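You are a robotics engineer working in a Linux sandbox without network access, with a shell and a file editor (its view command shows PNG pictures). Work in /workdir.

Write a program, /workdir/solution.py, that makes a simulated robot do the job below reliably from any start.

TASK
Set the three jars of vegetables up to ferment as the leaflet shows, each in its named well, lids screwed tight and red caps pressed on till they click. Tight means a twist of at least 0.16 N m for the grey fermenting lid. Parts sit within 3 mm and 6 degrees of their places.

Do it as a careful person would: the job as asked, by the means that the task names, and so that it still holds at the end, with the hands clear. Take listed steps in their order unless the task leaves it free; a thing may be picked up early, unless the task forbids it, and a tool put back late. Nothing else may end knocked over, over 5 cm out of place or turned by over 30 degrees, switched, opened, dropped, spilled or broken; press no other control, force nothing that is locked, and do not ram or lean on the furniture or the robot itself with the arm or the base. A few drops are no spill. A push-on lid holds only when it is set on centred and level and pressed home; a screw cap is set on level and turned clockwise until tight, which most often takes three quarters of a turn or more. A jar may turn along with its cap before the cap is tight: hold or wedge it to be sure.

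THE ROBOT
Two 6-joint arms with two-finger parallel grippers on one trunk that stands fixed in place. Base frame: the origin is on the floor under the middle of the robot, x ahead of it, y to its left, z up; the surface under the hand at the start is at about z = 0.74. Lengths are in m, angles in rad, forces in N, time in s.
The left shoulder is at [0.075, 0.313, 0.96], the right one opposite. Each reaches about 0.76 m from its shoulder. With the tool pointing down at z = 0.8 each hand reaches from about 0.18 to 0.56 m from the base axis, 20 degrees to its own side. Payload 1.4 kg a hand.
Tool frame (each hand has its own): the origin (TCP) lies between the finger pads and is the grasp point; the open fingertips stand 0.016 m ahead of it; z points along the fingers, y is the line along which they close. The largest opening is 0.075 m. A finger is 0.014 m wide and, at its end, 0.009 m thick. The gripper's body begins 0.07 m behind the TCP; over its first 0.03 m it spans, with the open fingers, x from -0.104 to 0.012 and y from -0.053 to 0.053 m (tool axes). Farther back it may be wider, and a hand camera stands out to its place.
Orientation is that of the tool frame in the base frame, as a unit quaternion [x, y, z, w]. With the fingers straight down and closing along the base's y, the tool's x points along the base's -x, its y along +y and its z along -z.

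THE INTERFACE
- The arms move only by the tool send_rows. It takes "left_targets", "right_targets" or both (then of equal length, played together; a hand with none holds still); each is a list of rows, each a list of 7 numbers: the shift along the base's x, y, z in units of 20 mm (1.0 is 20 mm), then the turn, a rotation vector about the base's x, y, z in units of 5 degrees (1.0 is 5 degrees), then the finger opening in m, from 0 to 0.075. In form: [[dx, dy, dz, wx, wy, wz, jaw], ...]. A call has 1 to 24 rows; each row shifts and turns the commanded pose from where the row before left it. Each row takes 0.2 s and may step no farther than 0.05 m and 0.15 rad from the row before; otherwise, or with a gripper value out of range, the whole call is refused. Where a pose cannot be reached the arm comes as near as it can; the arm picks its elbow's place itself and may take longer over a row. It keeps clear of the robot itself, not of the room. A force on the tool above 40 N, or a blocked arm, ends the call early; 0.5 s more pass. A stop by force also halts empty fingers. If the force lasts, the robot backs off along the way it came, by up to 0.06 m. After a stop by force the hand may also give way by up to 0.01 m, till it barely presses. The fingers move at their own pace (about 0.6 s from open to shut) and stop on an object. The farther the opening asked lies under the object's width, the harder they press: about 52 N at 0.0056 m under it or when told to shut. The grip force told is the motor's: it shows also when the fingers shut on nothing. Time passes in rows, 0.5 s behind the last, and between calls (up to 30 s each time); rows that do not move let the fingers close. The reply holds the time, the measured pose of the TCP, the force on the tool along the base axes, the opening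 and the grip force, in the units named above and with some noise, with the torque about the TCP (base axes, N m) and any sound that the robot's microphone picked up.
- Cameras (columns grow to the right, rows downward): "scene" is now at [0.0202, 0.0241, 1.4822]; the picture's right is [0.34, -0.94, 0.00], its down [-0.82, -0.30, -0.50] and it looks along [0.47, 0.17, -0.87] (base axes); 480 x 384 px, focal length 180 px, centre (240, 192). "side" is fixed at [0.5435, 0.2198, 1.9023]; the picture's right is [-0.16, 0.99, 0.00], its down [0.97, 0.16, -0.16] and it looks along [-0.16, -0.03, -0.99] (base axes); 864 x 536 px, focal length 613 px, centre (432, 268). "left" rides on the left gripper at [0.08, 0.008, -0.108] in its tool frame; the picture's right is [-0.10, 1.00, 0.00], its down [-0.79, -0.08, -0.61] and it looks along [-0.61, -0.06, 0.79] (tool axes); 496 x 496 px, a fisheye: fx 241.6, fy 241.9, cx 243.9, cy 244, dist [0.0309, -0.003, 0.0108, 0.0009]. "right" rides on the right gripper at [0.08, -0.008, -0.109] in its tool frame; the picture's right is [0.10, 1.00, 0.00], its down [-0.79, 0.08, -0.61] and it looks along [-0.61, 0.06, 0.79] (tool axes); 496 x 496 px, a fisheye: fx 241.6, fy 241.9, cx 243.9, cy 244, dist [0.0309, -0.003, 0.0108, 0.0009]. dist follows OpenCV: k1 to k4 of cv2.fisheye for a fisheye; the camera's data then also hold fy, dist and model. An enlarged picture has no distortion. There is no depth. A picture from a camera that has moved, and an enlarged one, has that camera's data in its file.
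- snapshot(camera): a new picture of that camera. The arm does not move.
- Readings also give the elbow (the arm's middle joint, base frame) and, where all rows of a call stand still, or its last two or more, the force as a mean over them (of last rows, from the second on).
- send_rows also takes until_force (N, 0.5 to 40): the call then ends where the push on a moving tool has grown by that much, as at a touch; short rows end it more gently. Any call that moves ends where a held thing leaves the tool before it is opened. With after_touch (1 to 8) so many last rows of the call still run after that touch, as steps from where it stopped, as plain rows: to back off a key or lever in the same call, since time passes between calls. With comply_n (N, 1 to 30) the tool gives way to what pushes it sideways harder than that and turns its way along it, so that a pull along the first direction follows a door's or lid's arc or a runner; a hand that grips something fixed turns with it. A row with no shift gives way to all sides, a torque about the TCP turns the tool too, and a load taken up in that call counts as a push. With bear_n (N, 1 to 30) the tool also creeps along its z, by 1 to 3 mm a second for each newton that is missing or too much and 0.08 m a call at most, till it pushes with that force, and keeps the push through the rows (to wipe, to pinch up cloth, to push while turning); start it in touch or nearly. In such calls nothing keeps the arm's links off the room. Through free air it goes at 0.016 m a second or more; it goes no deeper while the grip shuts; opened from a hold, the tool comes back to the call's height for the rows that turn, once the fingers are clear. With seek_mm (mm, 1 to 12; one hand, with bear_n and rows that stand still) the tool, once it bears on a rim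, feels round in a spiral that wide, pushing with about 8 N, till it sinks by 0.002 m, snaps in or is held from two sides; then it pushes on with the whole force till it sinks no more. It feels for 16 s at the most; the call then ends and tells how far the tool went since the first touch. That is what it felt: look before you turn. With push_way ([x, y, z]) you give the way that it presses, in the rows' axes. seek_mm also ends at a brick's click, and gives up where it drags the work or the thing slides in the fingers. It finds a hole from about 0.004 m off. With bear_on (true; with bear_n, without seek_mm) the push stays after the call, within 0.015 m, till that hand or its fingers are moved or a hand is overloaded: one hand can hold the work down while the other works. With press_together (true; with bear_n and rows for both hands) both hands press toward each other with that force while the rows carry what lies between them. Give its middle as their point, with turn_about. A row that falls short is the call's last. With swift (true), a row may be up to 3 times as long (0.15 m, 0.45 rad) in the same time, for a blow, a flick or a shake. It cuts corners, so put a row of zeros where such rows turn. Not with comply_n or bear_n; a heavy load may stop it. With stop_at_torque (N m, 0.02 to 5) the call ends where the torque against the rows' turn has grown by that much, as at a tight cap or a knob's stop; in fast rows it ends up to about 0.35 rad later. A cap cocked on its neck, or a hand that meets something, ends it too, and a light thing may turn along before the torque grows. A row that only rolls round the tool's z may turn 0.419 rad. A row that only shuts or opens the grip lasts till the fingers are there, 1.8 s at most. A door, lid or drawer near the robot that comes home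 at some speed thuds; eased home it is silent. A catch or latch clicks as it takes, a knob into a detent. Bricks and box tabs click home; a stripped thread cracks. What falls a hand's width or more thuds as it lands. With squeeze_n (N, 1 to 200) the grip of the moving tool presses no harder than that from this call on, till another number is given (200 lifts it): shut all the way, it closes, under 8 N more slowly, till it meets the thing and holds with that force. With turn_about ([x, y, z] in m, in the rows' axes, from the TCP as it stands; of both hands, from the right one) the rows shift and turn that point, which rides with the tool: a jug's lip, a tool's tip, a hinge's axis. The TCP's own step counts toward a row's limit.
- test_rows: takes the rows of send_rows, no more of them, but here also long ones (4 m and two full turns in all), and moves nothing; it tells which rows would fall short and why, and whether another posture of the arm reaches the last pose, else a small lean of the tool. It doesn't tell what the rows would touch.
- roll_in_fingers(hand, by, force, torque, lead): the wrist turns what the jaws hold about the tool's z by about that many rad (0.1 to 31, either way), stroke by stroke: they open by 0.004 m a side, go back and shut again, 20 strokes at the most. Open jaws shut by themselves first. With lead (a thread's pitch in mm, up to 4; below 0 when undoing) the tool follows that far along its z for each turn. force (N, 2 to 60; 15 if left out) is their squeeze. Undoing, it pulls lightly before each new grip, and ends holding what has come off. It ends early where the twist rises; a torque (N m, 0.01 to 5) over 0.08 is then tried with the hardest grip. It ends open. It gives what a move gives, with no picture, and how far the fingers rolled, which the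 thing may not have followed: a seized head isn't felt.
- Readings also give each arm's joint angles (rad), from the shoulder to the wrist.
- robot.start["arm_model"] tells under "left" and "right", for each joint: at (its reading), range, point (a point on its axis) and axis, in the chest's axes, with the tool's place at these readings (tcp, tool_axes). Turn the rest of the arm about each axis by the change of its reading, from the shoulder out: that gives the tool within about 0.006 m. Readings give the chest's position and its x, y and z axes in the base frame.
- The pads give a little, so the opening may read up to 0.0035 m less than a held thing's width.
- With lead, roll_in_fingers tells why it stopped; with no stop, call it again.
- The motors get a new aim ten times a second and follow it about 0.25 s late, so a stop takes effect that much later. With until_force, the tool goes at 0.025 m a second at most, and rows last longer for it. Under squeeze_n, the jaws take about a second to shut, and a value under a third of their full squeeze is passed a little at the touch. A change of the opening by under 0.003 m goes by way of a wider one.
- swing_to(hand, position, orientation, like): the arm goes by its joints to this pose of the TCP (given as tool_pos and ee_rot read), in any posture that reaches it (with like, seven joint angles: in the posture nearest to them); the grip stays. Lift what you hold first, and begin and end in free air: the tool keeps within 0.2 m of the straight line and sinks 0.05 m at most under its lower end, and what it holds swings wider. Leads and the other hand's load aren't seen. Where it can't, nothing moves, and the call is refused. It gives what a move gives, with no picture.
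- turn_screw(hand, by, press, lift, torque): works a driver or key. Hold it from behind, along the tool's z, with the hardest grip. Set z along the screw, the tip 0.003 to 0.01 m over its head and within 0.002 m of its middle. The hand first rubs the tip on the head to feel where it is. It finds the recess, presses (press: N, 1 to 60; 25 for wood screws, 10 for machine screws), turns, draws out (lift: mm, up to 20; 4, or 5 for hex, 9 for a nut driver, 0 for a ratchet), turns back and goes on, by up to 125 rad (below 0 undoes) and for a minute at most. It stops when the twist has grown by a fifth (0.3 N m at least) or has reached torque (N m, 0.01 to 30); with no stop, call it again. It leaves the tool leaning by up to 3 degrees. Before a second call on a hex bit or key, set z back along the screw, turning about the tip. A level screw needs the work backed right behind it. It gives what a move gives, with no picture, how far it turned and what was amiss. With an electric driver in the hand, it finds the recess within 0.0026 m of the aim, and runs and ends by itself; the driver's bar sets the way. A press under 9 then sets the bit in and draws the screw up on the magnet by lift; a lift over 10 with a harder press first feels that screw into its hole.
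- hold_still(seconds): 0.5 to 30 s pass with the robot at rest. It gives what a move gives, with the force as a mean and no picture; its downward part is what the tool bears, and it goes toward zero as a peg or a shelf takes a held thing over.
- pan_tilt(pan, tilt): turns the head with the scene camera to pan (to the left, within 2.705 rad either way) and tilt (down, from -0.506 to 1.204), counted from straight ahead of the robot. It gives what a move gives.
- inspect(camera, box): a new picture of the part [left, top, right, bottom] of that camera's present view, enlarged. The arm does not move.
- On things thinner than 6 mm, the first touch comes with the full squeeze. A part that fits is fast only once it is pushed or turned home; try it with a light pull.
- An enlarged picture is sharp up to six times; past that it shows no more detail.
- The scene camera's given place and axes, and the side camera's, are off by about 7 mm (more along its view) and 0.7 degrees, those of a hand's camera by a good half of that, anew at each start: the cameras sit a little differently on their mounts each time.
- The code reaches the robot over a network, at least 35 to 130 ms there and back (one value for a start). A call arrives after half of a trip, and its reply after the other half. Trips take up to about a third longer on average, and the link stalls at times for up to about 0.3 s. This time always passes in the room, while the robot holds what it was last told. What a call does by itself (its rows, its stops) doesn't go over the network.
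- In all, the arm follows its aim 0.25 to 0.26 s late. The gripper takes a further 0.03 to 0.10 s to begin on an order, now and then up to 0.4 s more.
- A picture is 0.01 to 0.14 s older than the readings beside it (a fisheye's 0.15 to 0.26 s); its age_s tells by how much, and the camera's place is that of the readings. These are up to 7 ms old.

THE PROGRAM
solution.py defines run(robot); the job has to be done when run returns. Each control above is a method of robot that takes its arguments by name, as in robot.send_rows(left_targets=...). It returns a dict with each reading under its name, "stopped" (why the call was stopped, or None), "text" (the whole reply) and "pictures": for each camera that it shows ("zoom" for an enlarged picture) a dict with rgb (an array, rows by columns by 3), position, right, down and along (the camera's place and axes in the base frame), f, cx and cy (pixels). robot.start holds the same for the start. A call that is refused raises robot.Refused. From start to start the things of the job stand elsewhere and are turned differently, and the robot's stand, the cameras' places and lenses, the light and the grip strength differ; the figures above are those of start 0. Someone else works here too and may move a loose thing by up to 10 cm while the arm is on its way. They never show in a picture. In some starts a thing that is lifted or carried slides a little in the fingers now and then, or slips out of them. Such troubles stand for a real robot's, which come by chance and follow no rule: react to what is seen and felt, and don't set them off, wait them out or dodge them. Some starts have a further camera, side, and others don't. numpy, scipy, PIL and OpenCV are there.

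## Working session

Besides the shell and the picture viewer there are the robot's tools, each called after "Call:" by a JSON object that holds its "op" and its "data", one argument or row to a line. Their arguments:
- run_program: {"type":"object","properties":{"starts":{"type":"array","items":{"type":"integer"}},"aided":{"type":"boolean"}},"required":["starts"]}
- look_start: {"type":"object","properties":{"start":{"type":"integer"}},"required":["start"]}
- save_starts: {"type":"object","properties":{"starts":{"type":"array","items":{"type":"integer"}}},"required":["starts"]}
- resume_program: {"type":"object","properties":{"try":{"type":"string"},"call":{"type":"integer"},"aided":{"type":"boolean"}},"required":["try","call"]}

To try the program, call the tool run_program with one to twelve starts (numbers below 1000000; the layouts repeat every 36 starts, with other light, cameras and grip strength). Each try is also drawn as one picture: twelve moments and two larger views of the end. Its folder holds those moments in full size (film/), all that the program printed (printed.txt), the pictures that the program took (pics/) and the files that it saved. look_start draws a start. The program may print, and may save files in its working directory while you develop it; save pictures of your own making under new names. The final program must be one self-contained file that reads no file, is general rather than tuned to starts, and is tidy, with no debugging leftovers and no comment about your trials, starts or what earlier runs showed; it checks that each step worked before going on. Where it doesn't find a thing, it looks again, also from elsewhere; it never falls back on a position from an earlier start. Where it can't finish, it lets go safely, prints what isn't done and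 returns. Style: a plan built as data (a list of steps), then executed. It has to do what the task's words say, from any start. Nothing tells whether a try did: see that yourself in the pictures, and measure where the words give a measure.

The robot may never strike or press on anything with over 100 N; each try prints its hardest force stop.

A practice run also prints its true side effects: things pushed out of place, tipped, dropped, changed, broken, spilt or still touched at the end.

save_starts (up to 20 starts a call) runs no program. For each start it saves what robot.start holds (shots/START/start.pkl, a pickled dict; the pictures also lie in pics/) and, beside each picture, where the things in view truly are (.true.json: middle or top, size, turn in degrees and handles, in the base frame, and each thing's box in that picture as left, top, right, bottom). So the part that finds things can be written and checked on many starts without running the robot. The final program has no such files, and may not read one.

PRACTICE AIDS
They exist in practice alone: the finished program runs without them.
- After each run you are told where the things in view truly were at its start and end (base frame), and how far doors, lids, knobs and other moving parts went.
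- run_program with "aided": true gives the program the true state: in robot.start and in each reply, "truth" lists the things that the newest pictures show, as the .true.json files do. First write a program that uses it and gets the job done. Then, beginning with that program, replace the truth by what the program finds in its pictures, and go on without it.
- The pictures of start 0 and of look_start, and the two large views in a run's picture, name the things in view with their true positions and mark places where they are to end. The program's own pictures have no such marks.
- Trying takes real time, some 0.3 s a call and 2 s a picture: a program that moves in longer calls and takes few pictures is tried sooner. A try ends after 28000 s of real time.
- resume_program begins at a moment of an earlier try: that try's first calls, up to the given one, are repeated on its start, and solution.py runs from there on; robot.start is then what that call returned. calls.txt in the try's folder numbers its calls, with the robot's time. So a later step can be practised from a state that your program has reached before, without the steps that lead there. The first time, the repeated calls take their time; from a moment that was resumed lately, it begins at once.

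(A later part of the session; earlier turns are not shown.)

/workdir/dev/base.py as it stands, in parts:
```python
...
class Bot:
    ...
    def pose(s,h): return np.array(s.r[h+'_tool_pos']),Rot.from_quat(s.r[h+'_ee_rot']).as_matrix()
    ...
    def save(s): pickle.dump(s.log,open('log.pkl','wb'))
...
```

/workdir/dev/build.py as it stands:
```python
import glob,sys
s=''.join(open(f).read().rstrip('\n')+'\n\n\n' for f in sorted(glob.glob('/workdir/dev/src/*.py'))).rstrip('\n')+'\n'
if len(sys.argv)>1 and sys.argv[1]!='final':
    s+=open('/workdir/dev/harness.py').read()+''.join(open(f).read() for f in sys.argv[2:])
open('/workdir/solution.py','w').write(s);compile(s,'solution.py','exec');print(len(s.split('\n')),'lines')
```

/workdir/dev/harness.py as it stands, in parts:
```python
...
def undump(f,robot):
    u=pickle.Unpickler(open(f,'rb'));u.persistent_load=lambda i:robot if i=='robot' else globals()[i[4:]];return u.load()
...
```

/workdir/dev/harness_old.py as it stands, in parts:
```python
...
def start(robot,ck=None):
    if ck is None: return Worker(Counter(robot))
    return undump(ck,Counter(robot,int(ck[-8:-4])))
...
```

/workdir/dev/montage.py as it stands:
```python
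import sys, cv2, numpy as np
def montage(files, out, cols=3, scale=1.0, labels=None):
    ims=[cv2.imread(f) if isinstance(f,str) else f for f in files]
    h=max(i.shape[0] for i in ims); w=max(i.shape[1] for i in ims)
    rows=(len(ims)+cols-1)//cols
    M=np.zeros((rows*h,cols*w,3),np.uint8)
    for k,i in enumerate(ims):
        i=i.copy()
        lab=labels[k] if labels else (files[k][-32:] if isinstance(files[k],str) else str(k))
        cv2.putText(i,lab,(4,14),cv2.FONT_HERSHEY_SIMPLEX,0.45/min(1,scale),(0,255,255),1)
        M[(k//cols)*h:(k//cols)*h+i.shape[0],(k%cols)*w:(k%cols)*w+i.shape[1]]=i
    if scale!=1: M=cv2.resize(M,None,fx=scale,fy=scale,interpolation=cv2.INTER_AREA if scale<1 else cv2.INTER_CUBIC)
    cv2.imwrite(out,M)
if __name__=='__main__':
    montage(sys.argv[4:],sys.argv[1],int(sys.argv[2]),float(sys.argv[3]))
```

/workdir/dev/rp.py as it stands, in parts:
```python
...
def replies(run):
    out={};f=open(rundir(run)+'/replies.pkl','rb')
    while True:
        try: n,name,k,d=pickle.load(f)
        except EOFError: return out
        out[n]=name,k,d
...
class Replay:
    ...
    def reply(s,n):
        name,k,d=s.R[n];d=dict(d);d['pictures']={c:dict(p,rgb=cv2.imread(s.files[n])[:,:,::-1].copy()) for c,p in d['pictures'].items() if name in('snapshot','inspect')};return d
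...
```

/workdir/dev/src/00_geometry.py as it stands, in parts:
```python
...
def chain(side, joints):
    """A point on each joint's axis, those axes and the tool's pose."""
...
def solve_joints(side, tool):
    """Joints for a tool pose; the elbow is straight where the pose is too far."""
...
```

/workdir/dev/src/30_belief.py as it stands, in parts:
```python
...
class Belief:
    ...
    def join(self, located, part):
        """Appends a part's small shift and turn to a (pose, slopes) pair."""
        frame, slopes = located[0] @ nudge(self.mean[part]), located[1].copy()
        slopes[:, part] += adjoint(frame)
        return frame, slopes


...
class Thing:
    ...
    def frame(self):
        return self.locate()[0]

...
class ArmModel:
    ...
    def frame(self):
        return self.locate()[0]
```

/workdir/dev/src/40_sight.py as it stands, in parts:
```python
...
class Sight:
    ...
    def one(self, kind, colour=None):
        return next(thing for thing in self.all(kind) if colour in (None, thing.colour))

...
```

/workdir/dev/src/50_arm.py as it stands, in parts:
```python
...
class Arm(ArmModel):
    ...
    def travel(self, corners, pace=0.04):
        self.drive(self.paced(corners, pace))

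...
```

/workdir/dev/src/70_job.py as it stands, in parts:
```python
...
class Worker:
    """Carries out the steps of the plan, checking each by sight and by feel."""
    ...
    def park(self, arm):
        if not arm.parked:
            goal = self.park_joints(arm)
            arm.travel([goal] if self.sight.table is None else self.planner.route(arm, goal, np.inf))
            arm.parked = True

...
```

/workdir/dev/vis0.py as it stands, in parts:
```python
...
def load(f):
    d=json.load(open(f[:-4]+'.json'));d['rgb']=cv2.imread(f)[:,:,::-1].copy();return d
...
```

View /workdir/runs/026_start10/film.png

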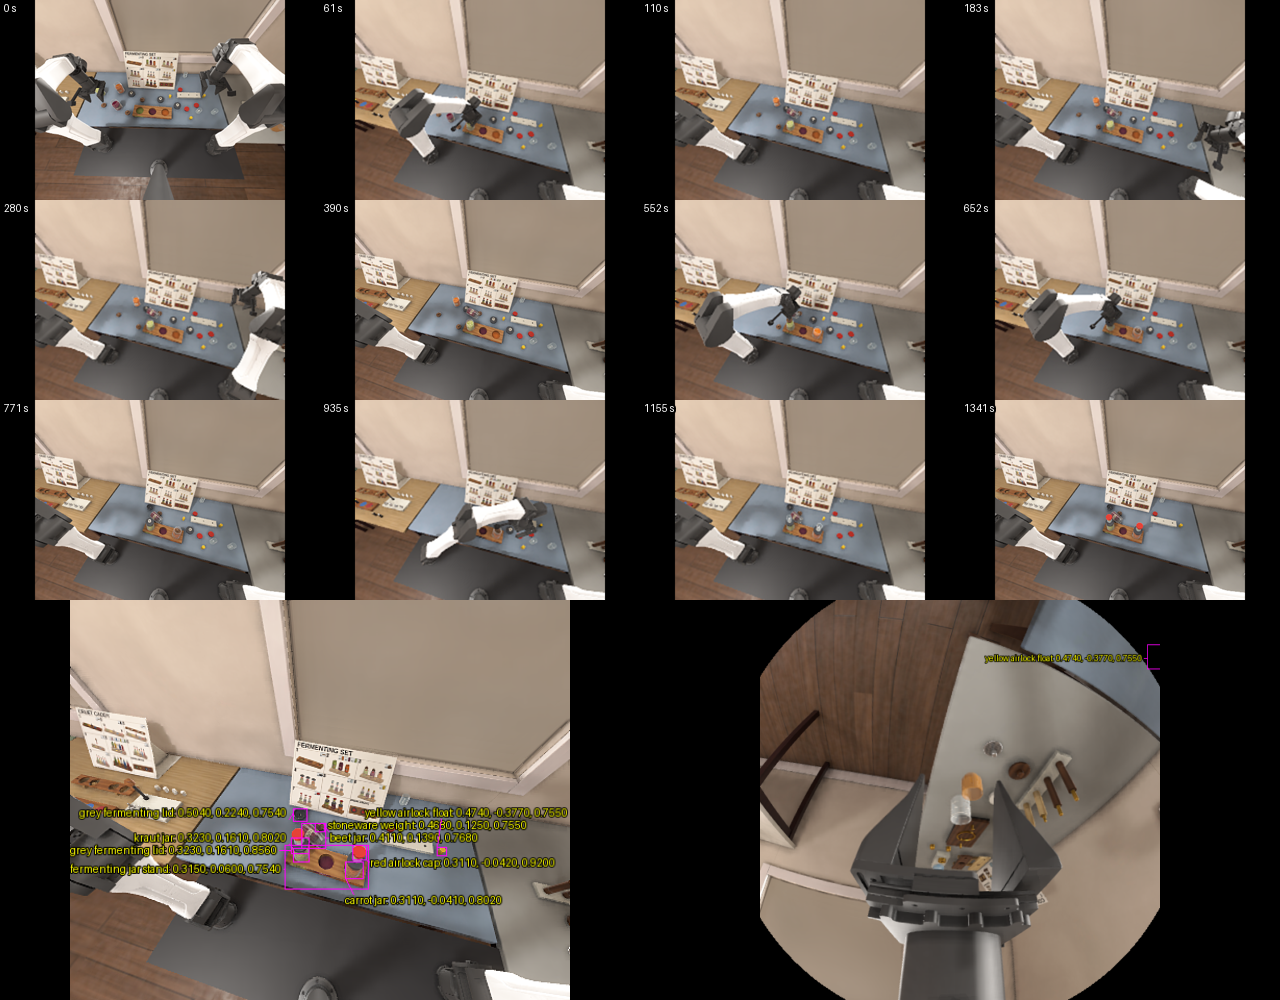

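```bash
cd /workdir/dev; cat q3.py; python q3.py 026_start10 'lid' | tail -12;  python q3.py 026_start10 'beet jar' | tail -4; cat > /tmp/a.py <<'E'
import pickle,sys,numpy as np
f=open('/workdir/runs/026_start43/replies.pkl','rb')
while 1:
    try: n,name,k,d=pickle.load(f)
    except EOFError: break
    if 65<=n<=72 and name=='send_rows':
        print(n,np.round(d['left_joint angles'],2),d['left_tool_pos'],d['left_wrist_force'],d['left_elbow']);
        if n==69: print(d['text'][:900]); print(np.round(k['left_targets'],2))
E
python /tmp/a.py; sed -n 1,163p src/00_geometry.py | grep -n -A62 "^ARM_FOOT"
```

```text
from rp import *
import sys
R=replies(sys.argv[1]);last={}
for n in R:
    for i,t in enumerate(R[n][2].get('truth') or []):
        if t['name']==sys.argv[2]:
            k=(tuple(t['centre']),t['tilt'])
            if k!=last.get(0): print(n,R[n][0],k,t['yaw'])
            last[0]=k
554 send_rows ((0.438, 0.178, 0.769), 90) 162.0
555 send_rows ((0.435, 0.177, 0.768), 90) 173.0
557 send_rows ((0.433, 0.177, 0.768), 90) 176.0
561 send_rows ((0.411, 0.139, 0.768), 90) 151.0
65 [-0.17  1.1   0.    0.62  0.63  1.58 -0.03] [0.6962, 0.4137, 0.9033] [4.1, 0.4, 0.3] [0.3132, 0.3392, 1.0814]
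66 [-0.17  1.08  0.    0.68  0.56  1.58 -0.03] [0.699, 0.4144, 0.8985] [6.6, 1.0, -0.2] [0.3076, 0.3452, 1.0825]
69 [-0.18  1.17  0.    0.56  0.66  1.57 -0.  ] [0.6981, 0.4122, 0.8801] [3.3, 1.3, 0.8] [0.3192, 0.3431, 1.0655]
clock: 110.9
left_tool_pos: [0.6981, 0.4122, 0.8801]
left_ee_rot: [-0.08, 0.925, 0.032, 0.369]
left_wrist_force: [3.3, 1.3, 0.8]
left_torque: [-0.04, 0.05, -0.04]
left_grip_width: 0.0727
left_finger_force: 0.0
left_joint angles: [-0.175, 1.169, 0.0, 0.557, 0.656, 1.571, -0.002]
left_elbow: [0.3192, 0.3431, 1.0655]
right_tool_pos: [0.0968, -0.6194, 1.0214]
right_ee_rot: [0.657, 0.743, -0.09, 0.094]
right_wrist_force: [0.4, 0.5, -0.4]
right_torque: [0.0, 0.01, 0.01]
right_grip_width: 0.0748
right_finger_force: 0.1
right_joint angles: [-1.45, 0.126, 0.0, 1.513, 1.239, 1.581, -0.003]
right_elbow: [0.0645, -0.3524, 1.2223]
left joints allow a turn about the tool's z of: [2.094, -2.094]
chest position: [0.0002, -0.0001, 0.96]
chest axes: [[1.0, 0.0, 0.0001], [0.0, 1.0, 0.0], [-0.0001, 0.0, 1.0]]
head pan, tilt: [0.251, 0.899]
stops so far: 1, the hardest at 40 N
stopped in row 9 (left hand): t
[[-0.05 -0.14 -0.31 -0.08  0.21 -0.08  0.08]
 [ 0.07 -0.04  0.04 -0.19 -0.04  0.05  0.08]
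 [ 0.06  0.01  0.04 -0.04 -0.02  0.02  0.08]
 [ 0.06  0.01  0.04 -0.04 -0.02  0.02  0.08]
 [ 0.06  0.01  0.04 -0.04 -0.02  0.02  0.08]
 [ 0.05  0.01  0.04 -0.03 -0.01  0.02  0.08]
 [ 0.03  0.    0.02 -0.02 -0.01  0.01  0.08]
 [ 0.01  0.    0.01 -0.01 -0.    0.    0.08]
 [ 0.    0.    0.    0.    0.    0.    0.08]]
70 [-0.18  1.18  0.    0.56  0.68  1.57 -0.  ] [0.6905, 0.4109, 0.8679] [3.2, 1.3, -0.2] [0.3196, 0.345, 1.063]
71 [-0.18  1.19  0.    0.55  0.73  1.57 -0.  ] [0.6821, 0.4097, 0.86] [-7.3, -1.4, -2.1] [0.3211, 0.3454, 1.0582]
72 [-0.17  1.18  0.    0.57  0.76  1.57 -0.  ] [0.673, 0.4075, 0.8548] [-5.6, -1.5, -2.6] [0.3214, 0.3487, 1.0612]
114:ARM_FOOT = {"left": np.array([0.06, 0.3, 0.96]), "right": np.array([0.06, -0.3, 0.96])}
115-# Joints as used here: swing, shoulder, elbow, wrist pitch, wrist yaw, roll, alike for both arms.
116-JOINT_LOW = np.array([-2.5, -1.5, FOREARM_BEND + 0.2, -1.5, -1.35, -2.02])
117-JOINT_HIGH = np.array([2.5, 2.02, 2.9, 1.5, 1.35, 2.02])
118-JOINT_SPARE = np.array([0.08, 0.036, 0.15, 0.036, 0.18, 0.036])    # from these limits to the joints' ends
119-
120-
121-def chain(side, joints):
122-    """A point on each joint's axis, those axes and the tool's pose."""
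123-    swing, shoulder, elbow, bend, yaw, roll = np.moveaxis(joints[..., None], -2, 0)
124-    out = np.concatenate([np.cos(swing), np.sin(swing), 0 * swing], -1)
125-    across = np.cross(UP, out)
126-    fore, pitch = shoulder + elbow - FOREARM_BEND, shoulder + elbow + bend - np.pi / 2
127-    link = np.cos(pitch) * out - np.sin(pitch) * UP
128-    back = -np.sin(pitch) * out - np.cos(pitch) * UP
129-    z = np.cos(yaw) * link + np.sin(yaw) * across
130-    x = np.cos(roll) * back + np.sin(roll) * np.cross(z, back)
131-    steps = [ARM_FOOT[side] + 0 * out, SHOULDER_OUT * out,
132-             UPPER_ARM * (np.sin(shoulder) * out + np.cos(shoulder) * UP),
133-             FOREARM * (np.sin(fore) * out + np.cos(fore) * UP), WRIST_LINK * link, 0 * out]
134-    points = np.cumsum(np.stack(steps, -2), -2)
135-    axes = np.stack([UP + 0 * out, across, across, across, -back, z], -2)
136-    tool = np.stack([x, np.cross(z, x), z], -1)
137-    return points, axes, pose(points[..., 5, :] - tool @ WRIST_IN_TOOL, tool)
138-
139-
140-def solve_joints(side, tool):
141-    """Joints for a tool pose; the elbow is straight where the pose is too far."""
142-    x, z = tool[..., :3, 0], tool[..., :3, 2]
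143-    wrist = tool[..., :3, 3] + tool[..., :3, :3] @ WRIST_IN_TOOL - ARM_FOOT[side]
144-    swing = np.arctan2(wrist[..., 1], wrist[..., 0])
145-    out = np.stack([np.cos(swing), np.sin(swing), 0 * swing], -1)
146-    pitch = np.arctan2(-z[..., 2], (z * out).sum(-1))
147-    yaw = np.arcsin(np.clip((z * np.cross(UP, out)).sum(-1), -1, 1))
148-    ahead = (wrist * out).sum(-1) - SHOULDER_OUT - WRIST_LINK * np.cos(pitch)
149-    above = wrist[..., 2] + WRIST_LINK * np.sin(pitch)
150-    fold = np.arccos(np.clip((ahead ** 2 + above ** 2 - UPPER_ARM ** 2 - FOREARM ** 2)
151-                             / (2 * UPPER_ARM * FOREARM), -1, 1))
152-    shoulder = np.arctan2(ahead, above) - np.arctan2(FOREARM * np.sin(fold), UPPER_ARM + FOREARM * np.cos(fold))
153-    elbow = fold + FOREARM_BEND
154-    back = -np.sin(pitch)[..., None] * out - np.cos(pitch)[..., None] * UP
155-    roll = np.arctan2((x * np.cross(z, back)).sum(-1), (x * back).sum(-1))
156-    return np.stack([swing, shoulder, elbow, pitch - shoulder - elbow + np.pi / 2, yaw, roll], -1)
157-
158-
159-def joint_room(joints):
160-    """Angle left to the nearest joint limit; negative beyond it."""
161-    return np.minimum(joints - JOINT_LOW, JOINT_HIGH - joints).min(-1)
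162-
163-
```

```bash
cd /workdir/dev; grep -n "FOREARM_BEND =\|^UPPER_ARM\|^WRIST_IN_TOOL\|SHOULDER_OUT" src/00_geometry.py | head -5; cat > /tmp/a.py <<'E'
import pickle,sys,numpy as np,glob
f=open('/workdir/runs/026_start10/replies.pkl','rb')
last=None
while 1:
    try: n,name,k,d=pickle.load(f)
    except EOFError: break
    for t in d.get('truth') or []:
        if 'lid' in t['name'] and abs(t['centre'][0]-.504)<.02 and abs(t['centre'][1]-.224)<.015 and t!=last: print(n,t['centre'],t['tilt']);last=t
    if n in(52,561): print(d['text'][-420:])
# force readings against the elbow's fold in free air
rows=[]
for r in glob.glob('/workdir/runs/02[36]_start*'):
    f=open(r+'/replies.pkl','rb')
    while 1:
        try: n,name,k,d=pickle.load(f)
        except EOFError: break
        if name=='send_rows':
            for s in('left','right'):
                if s+'_targets' in k and d[s+'_grip_width']>0.01: rows.append((d[s+'_joint angles'][3],np.linalg.norm(d[s+'_wrist_force']),bool(d['stopped']),r[-8:],n))
a=np.array([x[:3] for x in rows],float)
for lo in np.arange(.3,1.1,.05):
    m=(a[:,0]>=lo)&(a[:,0]<lo+.05)
    if m.any(): print('%.2f'%lo,m.sum(),np.percentile(a[m,1],[50,90,100]).round(1),a[m,2].sum(),set(x[3] for x,k in zip(rows,m) if k) if lo<.7 else '')
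E
python /tmp/a.py | cut -c1-200| tail -40
```

```text
111:UPPER_ARM, FOREARM, FOREARM_BEND = 0.264, np.hypot(0.245, 0.06), np.arctan2(0.06, 0.245)
112:SHOULDER_OUT, WRIST_LINK = 0.02, 0.074
113:WRIST_IN_TOOL = np.array([-0.0439, 0.0, -0.1663])
131:    steps = [ARM_FOOT[side] + 0 * out, SHOULDER_OUT * out,
148:    ahead = (wrist * out).sum(-1) - SHOULDER_OUT - WRIST_LINK * np.cos(pitch)
r_force: 0.0
right_joint angles: [-1.452, 0.136, 0.0, 1.503, 1.246, 1.566, -0.005]
right_elbow: [0.0683, -0.3546, 1.2218]
left joints allow a turn about the tool's z of: [2.094, -2.094]
chest position: [-0.0, -0.0, 0.9601]
chest axes: [[1.0, 0.0, 0.0], [0.0, 1.0, 0.0], [0.0, 0.0, 1.0]]
head pan, tilt: [0.25, 0.899]
stopped in row 13 (left hand): the held thing left the tool; the commanded pose is now the measured one
561 [0.496, 0.219, 0.758] 149
ger_force: 0.0
right_joint angles: [-1.45, 0.145, 0.0, 1.496, 1.244, 1.588, 0.003]
right_elbow: [0.0668, -0.3574, 1.2192]
left joints allow a turn about the tool's z of: [2.094, -2.094]
chest position: [-0.0, -0.0, 0.9601]
chest axes: [[1.0, 0.0, 0.0], [0.0, 1.0, 0.0], [0.0, 0.0, 1.0]]
head pan, tilt: [0.25, 0.899]
stopped in row 10 (left hand): the held thing left the tool; the commanded pose is now the measured one
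562 [0.504, 0.224, 0.754] 179
563 [0.504, 0.224, 0.754] 180
0.30 2 [1.1 1.5 1.6] 0.0 {'_start10'}
0.40 1 [0.7 0.7 0.7] 0.0 {'_start10'}
0.45 2 [3.1 4.2 4.5] 0.0 {'3_start9', '3_start4'}
0.50 7 [1.9 4.8 5.1] 0.0 {'3_start9', '3_start8', '_start15'}
0.55 39 [ 4.   7.1 33.3] 24.0 {'_start36', '3_start9', '_start12', '_start43', '_start10', '_start11', '_start39', '3_start4'}
0.60 27 [4.9 6.1 6.8] 0.0 {'_start17', '_start36', '3_start9', '_start12', '_start15', '3_start1', '_start43', '_start10', '_start14', '_start39', '3_start4'}
0.65 42 [5.2 6.3 8.6] 0.0 {'_start36', '_start16', '3_start9', '3_start6', '_start12', '_start13', '_start15', '3_start1', '_start43', '_start11', '_start10', '_start14', '3_start5', '3_start4'}
0.70 66 [4.  5.7 9.4] 0.0 
0.75 101 [4.  6.  7.2] 1.0 
0.80 134 [3.6 5.7 6.4] 0.0 
0.85 182 [ 3.4  5.8 27.2] 0.0 
0.90 242 [3.6 5.4 7. ] 0.0 
0.95 210 [ 3.5  5.5 15.2] 0.0 
1.00 167 [ 3.6  5.3 10.8] 0.0 
1.05 135 [3.6 5.  6.2] 0.0 
```

View /workdir/runs/026_start43/film.png

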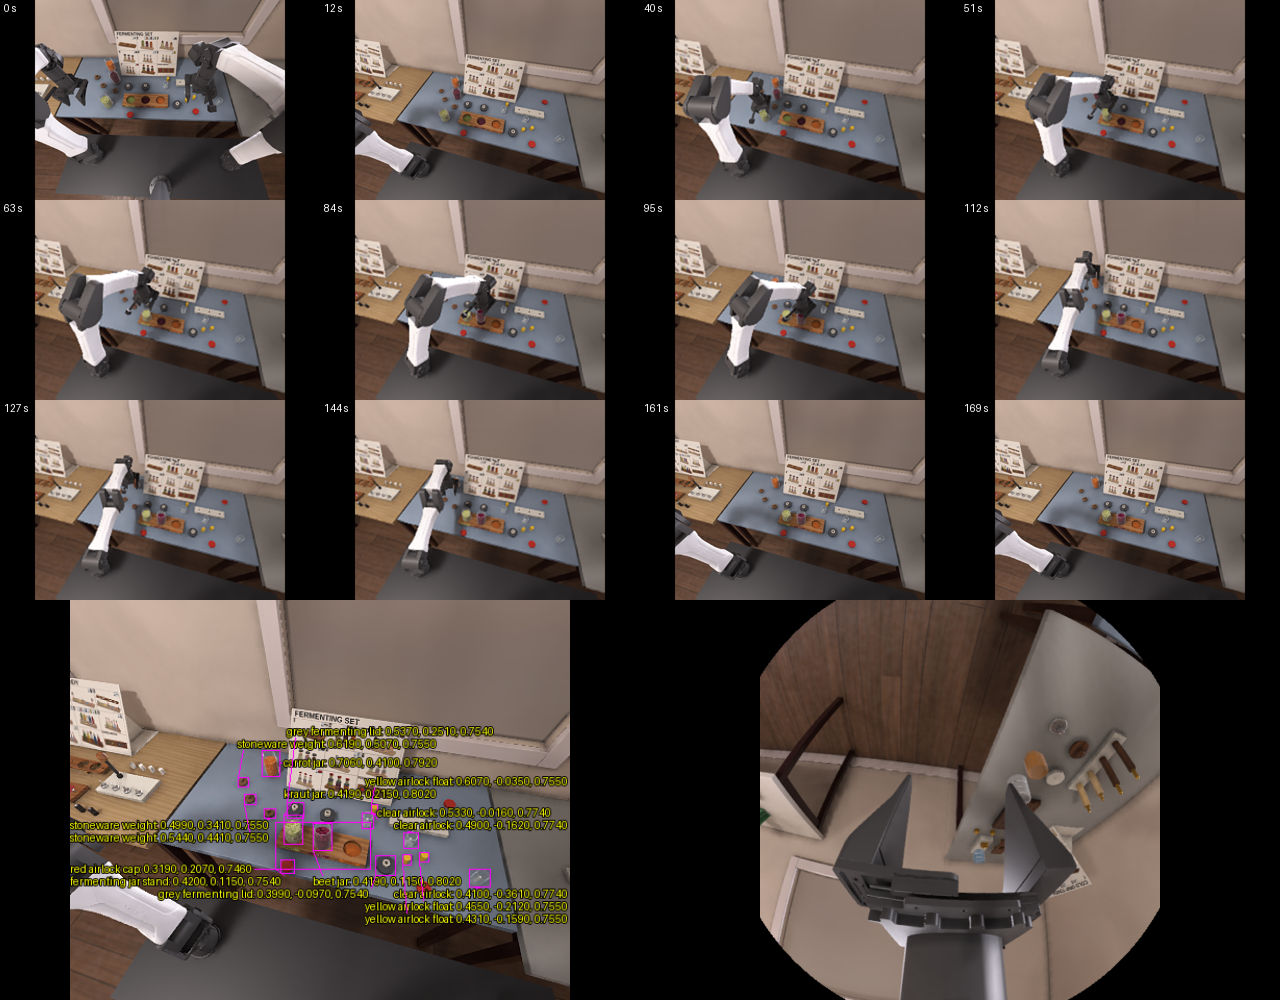

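```bash
cd /workdir/dev; cat > /tmp/a.py <<'E'
import pickle,sys,numpy as np
np.set_printoptions(linewidth=200,suppress=True)
f=open('/workdir/runs/026_start43/replies.pkl','rb')
while 1:
    try: n,name,k,d=pickle.load(f)
    except EOFError: break
    if 69<=n<=105 and name=='send_rows' and 'left_targets' in k:
        r=np.array(k['left_targets'])
        print(n,np.round(d['left_joint angles'],2)[[0,1,3,4,5]],np.round(np.array(d['left_tool_pos'])*1e3),d['left_wrist_force'],len(r),np.round(r[:,:3].sum(0)*20),np.round(r[:,3:6].sum(0)*5),(d['stopped'] or '')[:17])
s=pickle.load(open('/workdir/runs/026_start43/start.pkl','rb'))
print([j['range'] for j in s['arm_model']['left']['joints']] if 'joints' in s['arm_model']['left'] else s['arm_model']['left'])
E
python /tmp/a.py | cut -c1-250; ls /workdir/runs/026_start43/pics | sed -n 25,50p | tr '\n' ' '; ls /workdir/runs/026_start43/film
```

```text
69 [-0.18  1.17  0.56  0.66  1.57] [698. 412. 880.] [3.3, 1.3, 0.8] 9 [ 6. -3. -2.] [-2.  0.  0.] stopped in row 9 
70 [-0.18  1.18  0.56  0.68  1.57] [690. 411. 868.] [3.2, 1.3, -0.2] 8 [-2. -0. 14.] [-0.  1.  0.] stopped in row 5 
71 [-0.18  1.19  0.55  0.73  1.57] [682. 410. 860.] [-7.3, -1.4, -2.1] 7 [-2. -0. 14.] [-0.  1.  0.] stopped in row 5 
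72 [-0.17  1.18  0.57  0.76  1.57] [673. 408. 855.] [-5.6, -1.5, -2.6] 8 [-2. -0. 14.] [-0.  1.  0.] stopped in row 7 
73 [-0.17  1.19  0.56  0.8   1.57] [666. 406. 850.] [-5.6, -0.5, -3.5] 7 [-2. -0. 14.] [-0.  1.  0.] stopped in row 5 
74 [-0.17  1.2   0.56  0.82  1.57] [659. 405. 843.] [-1.7, -0.4, -0.7] 7 [-2. -0. 14.] [-0.  1.  0.] stopped in row 5 
75 [-0.17  1.18  0.56  0.84  1.57] [658. 405. 854.] [-32.0, -4.8, -7.9] 7 [-2. -0. 14.] [-0.  1.  0.] 
76 [-0.18  1.17  0.59  0.86  1.57] [649. 408. 848.] [4.5, 0.3, -0.1] 24 [-466.  255.  156.] [-10.  10.  61.] stopped in row 2 
77 [-0.18  1.18  0.57  0.89  1.57] [644. 406. 845.] [3.9, 0.5, -0.6] 9 [-2. -0. 20.] [-0.  1.  0.] stopped in row 6 
78 [-0.18  1.18  0.58  0.92  1.57] [634. 404. 836.] [2.5, 1.1, 0.7] 7 [-2. -0. 14.] [-0.  1.  0.] stopped in row 5 
79 [-0.18  1.19  0.58  0.96  1.57] [625. 402. 830.] [0.2, -0.3, -0.5] 9 [-2. -0. 20.] [-0.  1.  0.] stopped in row 5 
80 [-0.18  1.22  0.55  0.99  1.57] [618. 402. 821.] [-6.5, -0.8, -2.7] 9 [-2. -0. 20.] [-0.  1.  0.] stopped in row 4 
81 [-0.18  1.18  0.55  1.    1.57] [621. 402. 843.] [-10.4, -1.7, -1.3] 7 [-2. -0. 15.] [-0.  1.  0.] 
82 [-0.19  1.19  0.58  1.03  1.57] [607. 404. 826.] [5.7, 0.4, -1.1] 24 [-448.  247.  169.] [-5.  5. 63.] stopped in row 3 
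83 [-0.18  1.19  0.58  1.07  1.57] [598. 402. 827.] [2.3, 0.3, 0.7] 9 [-2. -0. 20.] [-0.  1.  0.] stopped in row 6 
84 [-0.18  1.19  0.58  1.11  1.57] [589. 400. 826.] [1.1, 0.3, 0.6] 7 [-2. -0. 15.] [-0.  1.  0.] stopped in row 6 
85 [-0.18  1.2   0.57  1.15  1.58] [579. 398. 824.] [1.6, 0.8, -0.1] 7 [-2. -0. 15.] [-0.  1.  0.] stopped in row 6 
86 [-0.19  1.2   0.58  1.17  1.58] [572. 398. 822.] [2.5, 0.0, -0.2] 9 [-2. -0. 21.] [-0.  1.  0.] stopped in row 6 
87 [-0.19  1.22  0.55  1.18  1.58] [571. 398. 815.] [-5.9, -0.3, -2.5] 9 [-2. -0. 21.] [-0.  1.  0.] stopped in row 5 
88 [-0.18  1.21  0.57  1.19  1.58] [566. 396. 815.] [-1.3, 0.3, -0.9] 7 [-2. -0. 15.] [-0.  1.  0.] stopped in row 5 
89 [-0.18  1.21  0.57  1.19  1.58] [568. 396. 818.] [4.2, 1.0, -0.8] 8 [-2. -0. 21.] [-0.  1.  0.] stopped in row 6 
90 [-0.18  1.21  0.57  1.19  1.58] [568. 396. 816.] [-1.9, -0.7, -1.5] 8 [-2. -0. 21.] [-0.  1.  0.] stopped in row 6 
91 [-0.18  1.22  0.56  1.18  1.58] [571. 397. 817.] [1.9, 0.2, -0.2] 8 [-2. -0. 21.] [-0.  1.  0.] stopped in row 5 
92 [-0.18  1.22  0.56  1.18  1.58] [569. 396. 812.] [-3.3, -1.5, -2.8] 7 [-2. -0. 15.] [-0.  1.  0.] stopped in row 5 
93 [-0.18  1.23  0.56  1.19  1.58] [568. 396. 810.] [-3.1, -0.6, -2.2] 8 [-2. -0. 21.] [-0.  1.  0.] stopped in row 5 
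94 [-0.18  1.23  0.55  1.2   1.58] [568. 396. 811.] [0.9, -0.2, -2.0] 8 [-2. -0. 21.] [-0.  1.  0.] stopped in row 5 
95 [-0.18  1.18  0.57  1.2   1.58] [569. 396. 833.] [-3.7, -0.9, 0.5] 7 [-2. -0. 15.] [-0.  1.  0.] 
96 [-1.31  0.26  1.38  1.26  1.57] [ 151.  640. 1012.] [0.3, 1.7, 1.5] 24 [-415.  242.  181.] [ 1. -3. 65.] 
97 [-1.44  0.15  1.49  1.26  1.57] [ 101.  620. 1020.] [0.4, 2.4, 1.7] 5 [-51. -18.   9.] [ 0. -0.  8.] 
{'at': [-0.4585, 0.10681, 0.0, 1.80554, 1.23901, 1.57795, -0.4496], 'range': [[-2.58309, 3.01942], [-1.53589, 2.05949], [0.0, 0.0], [0.03491, 3.05433], [-1.53589, 1.53589], [0.03491, 3.10669], [-2.05949, 2.05949]], 'point': [[0.06, 0.3, -0.0409], [0.
016_zoom.json 016_zoom.png 017_left.json 017_left.png 019_left.json 019_left.png 020_zoom.json 020_zoom.png 024_zoom.json 024_zoom.png 031_left.json 031_left.png 032_zoom.json 032_zoom.png 034_zoom.json 034_zoom.png 044_zoom.json 044_zoom.png 048_zoom.json 048_zoom.png 051_left.json 051_left.png 052_zoom.json 052_zoom.png 055_zoom.json 055_zoom.png 00_0s.png
01_12s.png
02_40s.png
03_51s.png
04_63s.png
05_84s.png
06_95s.png
07_112s.png
08_127s.png
09_144s.png
10_161s.png
11_169s.png
```

```bash
cd /workdir/dev; cat > /tmp/a.py <<'E'
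import pickle,sys,numpy as np,glob
np.set_printoptions(linewidth=200,suppress=True)
for r in sorted(glob.glob('/workdir/runs/02[3-6]_start*')):
    try: f=open(r+'/replies.pkl','rb')
    except: continue
    rows=[]
    while 1:
        try: n,name,k,d=pickle.load(f)
        except EOFError: break
        if name=='send_rows':
            for s in('left','right'):
                j=d[s+'_joint angles']
                if s+'_targets' in k and j[3]<.57: rows.append(f"{n}{s[0]} sh{j[1]:.2f} el{j[3]:.2f} F{np.linalg.norm(d[s+'_wrist_force']):.0f}")
    if rows and '43' not in r: print(r[14:],' | '.join(rows[:6]))
E
python /tmp/a.py | cut -c1-250; ls /workdir/runs/026_start43/pics | grep -A3 "^067"
```

```text
023_start12 15l sh1.00 el0.56 F4
023_start15 344r sh1.09 el0.52 F1
023_start4 330r sh1.04 el0.48 F4
023_start8 268r sh1.08 el0.55 F5
023_start9 475r sh1.38 el0.55 F7 | 478r sh1.38 el0.54 F4 | 479r sh1.38 el0.56 F4 | 480r sh1.38 el0.55 F6 | 481r sh1.45 el0.54 F2 | 483r sh1.46 el0.54 F2
025_start10 202l sh1.01 el0.33 F2 | 203l sh1.15 el0.36 F2 | 304r sh0.98 el0.56 F5 | 338l sh0.94 el0.46 F4
025_start11 108r sh1.17 el0.50 F4 | 109r sh1.18 el0.46 F4
025_start14 92r sh1.04 el0.55 F5
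026_start10 137r sh1.01 el0.42 F1 | 195r sh0.97 el0.57 F1 | 215r sh1.05 el0.30 F2 | 308r sh1.06 el0.30 F1 | 309r sh1.09 el0.25 F1
```

```bash
cd /workdir/runs/026_start43; python - <<'E'
from PIL import Image
a=Image.open('film/07_112s.png');b=Image.open('film/08_127s.png');print(a.size)
w,h=a.size
c=[x.crop((int(w*.1),int(h*.2),int(w*.55),int(h*.75))).resize((540,528),Image.LANCZOS) for x in(a,b)]
m=Image.new('RGB',(1080,528));m.paste(c[0],(0,0));m.paste(c[1],(540,0));m.save('/workdir/dev/m.png')
E
```

```text
(640, 400)
```

View /workdir/dev/m.png

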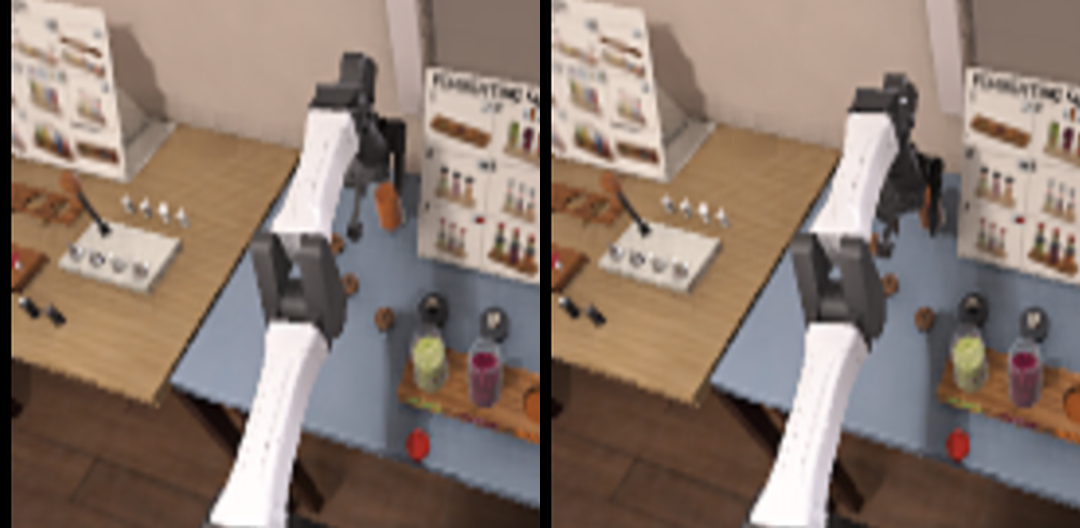

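```bash
cd /workdir/dev; cat rp.py | head -40; cat > /tmp/a.py <<'E'
import sys;sys.path.insert(0,'/workdir/dev')
from rp import *
import glob
R=replies('026_start43')
for n in (75,81,71,87):
    d=R[n][2];F=np.array(d['left_wrist_force']);T=np.array(d['left_torque']);p=np.array(d['left_tool_pos'])
    tool=pose(p,Rotation.from_quat(d['left_ee_rot']).as_matrix());q=solve_joints('left',tool);pts,ax,_=chain('left',q)
    print(n,F,T,'joint torques',[round(float(a@(T+np.cross(p-x,F))),2) for x,a in zip(pts,ax)])
    print('  wrist pts',pts[3],pts[4],'motor axis',ax[4],'line pt',p+np.cross(F,T)/(F@F))
W,P=undump(sorted(glob.glob('/workdir/runs/026_start43/ck_*'))[-1],None)
print(W.sight.table,W.sight.one('leaflet').frame[:3])
E
python /tmp/a.py
```

```text
"""offline: load sources + harness, replay a run from a checkpoint"""
import glob,os,json,pickle,types
os.environ.setdefault('OMP_NUM_THREADS','1')
for _f in [os.environ['CODE']] if 'CODE' in os.environ else sorted(glob.glob('/workdir/dev/src/*.py'))+['/workdir/dev/harness.py']: exec(compile(open(_f).read(),_f,'exec'))
from montage import montage
WRITE_OV=False
class Refused(Exception): pass
class End(BaseException): pass
def rundir(r): return glob.glob(f'/workdir/runs/{r}')[0] if not r.startswith('/') else r
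def replies(run):
    out={};f=open(rundir(run)+'/replies.pkl','rb')
    while True:
        try: n,name,k,d=pickle.load(f)
        except EOFError: return out
        out[n]=name,k,d
def picfiles(run,R=None):
    R=R or replies(run);fs=sorted((f for f in glob.glob(rundir(run)+'/pics/*.png') if '/000_' not in f),key=lambda f:int(f.split('/')[-1].split('_')[0]))
    ns=[n for n in R if R[n][0] in('snapshot','inspect')];assert len(fs)==len(ns),(len(fs),len(ns));return dict(zip(ns,fs))
class Replay:
    Refused=Refused
    def __init__(s,run,n=0,until=10**9): s.run=rundir(run);s.start=pickle.load(open(s.run+'/start.pkl','rb'));s.R=replies(run);s.n=n;s.until=until;s.files=picfiles(run,s.R)
    def reply(s,n):
        name,k,d=s.R[n];d=dict(d);d['pictures']={c:dict(p,rgb=cv2.imread(s.files[n])[:,:,::-1].copy()) for c,p in d['pictures'].items() if name in('snapshot','inspect')};return d
    def __getattr__(s,name):
        if name.startswith('__'): raise AttributeError(name)
        def f(**k):
            if s.n>=s.until or s.n+1 not in s.R: raise End('end')
            if s.R[s.n+1][0]!=name: raise End(f'diverged at {s.n+1}: {name} vs {s.R[s.n+1][0]}')
            s.n+=1;return s.reply(s.n)
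        return f
def checkpoints(run): return sorted(int(f[-8:-4]) for f in glob.glob(rundir(run)+'/ck_*.pkl'))
def restore(run,n,until=10**9):
    return undump(f'{rundir(run)}/ck_{n:04d}.pkl',Counter(Replay(run,n,until),n))
def replay(run,until,frm=None,quiet=False):
    """worker just before call until+1"""
    global LOG
    n=max(c for c in checkpoints(run) if c<=(until-1 if frm is None else frm));W,plan=restore(run,n,until);old=LOG
    if quiet: LOG=open(os.devnull,'w')
    try:
        while step:=W.next_step(plan): W.attempt(step)
75 [-32.   -4.8  -7.9] [ 0.02 -0.03 -0.03] joint torques [0.46, 8.04, 9.44, 8.02, 0.13, 0.07]
  wrist pts [0.5672 0.3884 1.08  ] [0.6063 0.3952 1.0175] motor axis [0.8317 0.1449 0.536 ] line pt [0.6574 0.4038 0.8546]
81 [-10.4  -1.7  -1.3] [ 0.   -0.04  0.02] joint torques [0.13, 1.91, 2.66, 2.54, 0.03, -0.01]
  wrist pts [0.5671 0.3915 1.0808] [0.5961 0.3967 1.0129] motor axis [0.9029 0.1629 0.3977] line pt [0.6206 0.4038 0.8466]
71 [-7.3 -1.4 -2.1] [-0.01  0.04  0.01] joint torques [-0.06, 2.07, 2.28, 1.88, -0.01, -0.02]
  wrist pts [0.5688 0.3897 1.0755] [0.6142 0.3976 1.0175] motor axis [0.7714 0.1359 0.6217] line pt [0.6833 0.4113 0.8549]
87 [-5.9 -0.3 -2.5] [0.03 0.01 0.  ] joint torques [0.42, 2.1, 2.02, 1.44, 0.16, 0.04]
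  wrist pts [0.5709 0.3964 1.0593] [0.5842 0.399  0.9865] motor axis [0.9662 0.1824 0.1824] line pt [0.572  0.3957 0.8138]
[[ 0.295 -0.485]
 [ 0.845 -0.485]
 [ 0.845  0.685]
 [ 0.295  0.685]] [[ 1.      0.0041 -0.0012  0.6388]
 [-0.0041  1.      0.0001  0.1122]
 [ 0.0012 -0.0001  1.      0.7402]]
```

```bash
cd /workdir/dev; cat > probe1.py <<'E'

def run(robot):
    W=Worker(robot)
    for a in W.arms.values(): W.park(a)
    a=W.arms['left']
    for sw,sh,pit in ((1.0,1.18,0.9),(0.5,1.18,0.9),(0.17,0.9,0.9),(0.17,1.18,0.9)):
        out=[]
        try:
            for el in (1.1,.8,.68,.6,.54,.48,.42):
                s=sh-(el-.56)*.6
                a.travel([np.array([sw,s,el,pit-s-el+np.pi/2,0,0])],0.03)
                r=a.reply;out.append('%.2f:%.2f F%.0f'%(el,r['left_joint angles'][3],norm(r['left_wrist_force'])))
        except Trouble as e: out.append('STOP %.2f'%a.reply['left_joint angles'][3])
        print(sw,sh,a.reply['left_tool_pos'],out)
        try: a.travel([a.joints+[0,-.4,.6,-.2,0,0]],0.03)
        except Trouble as e: print('back',e)
E
python build.py dev probe1.py
```

```text
2368 lines
```

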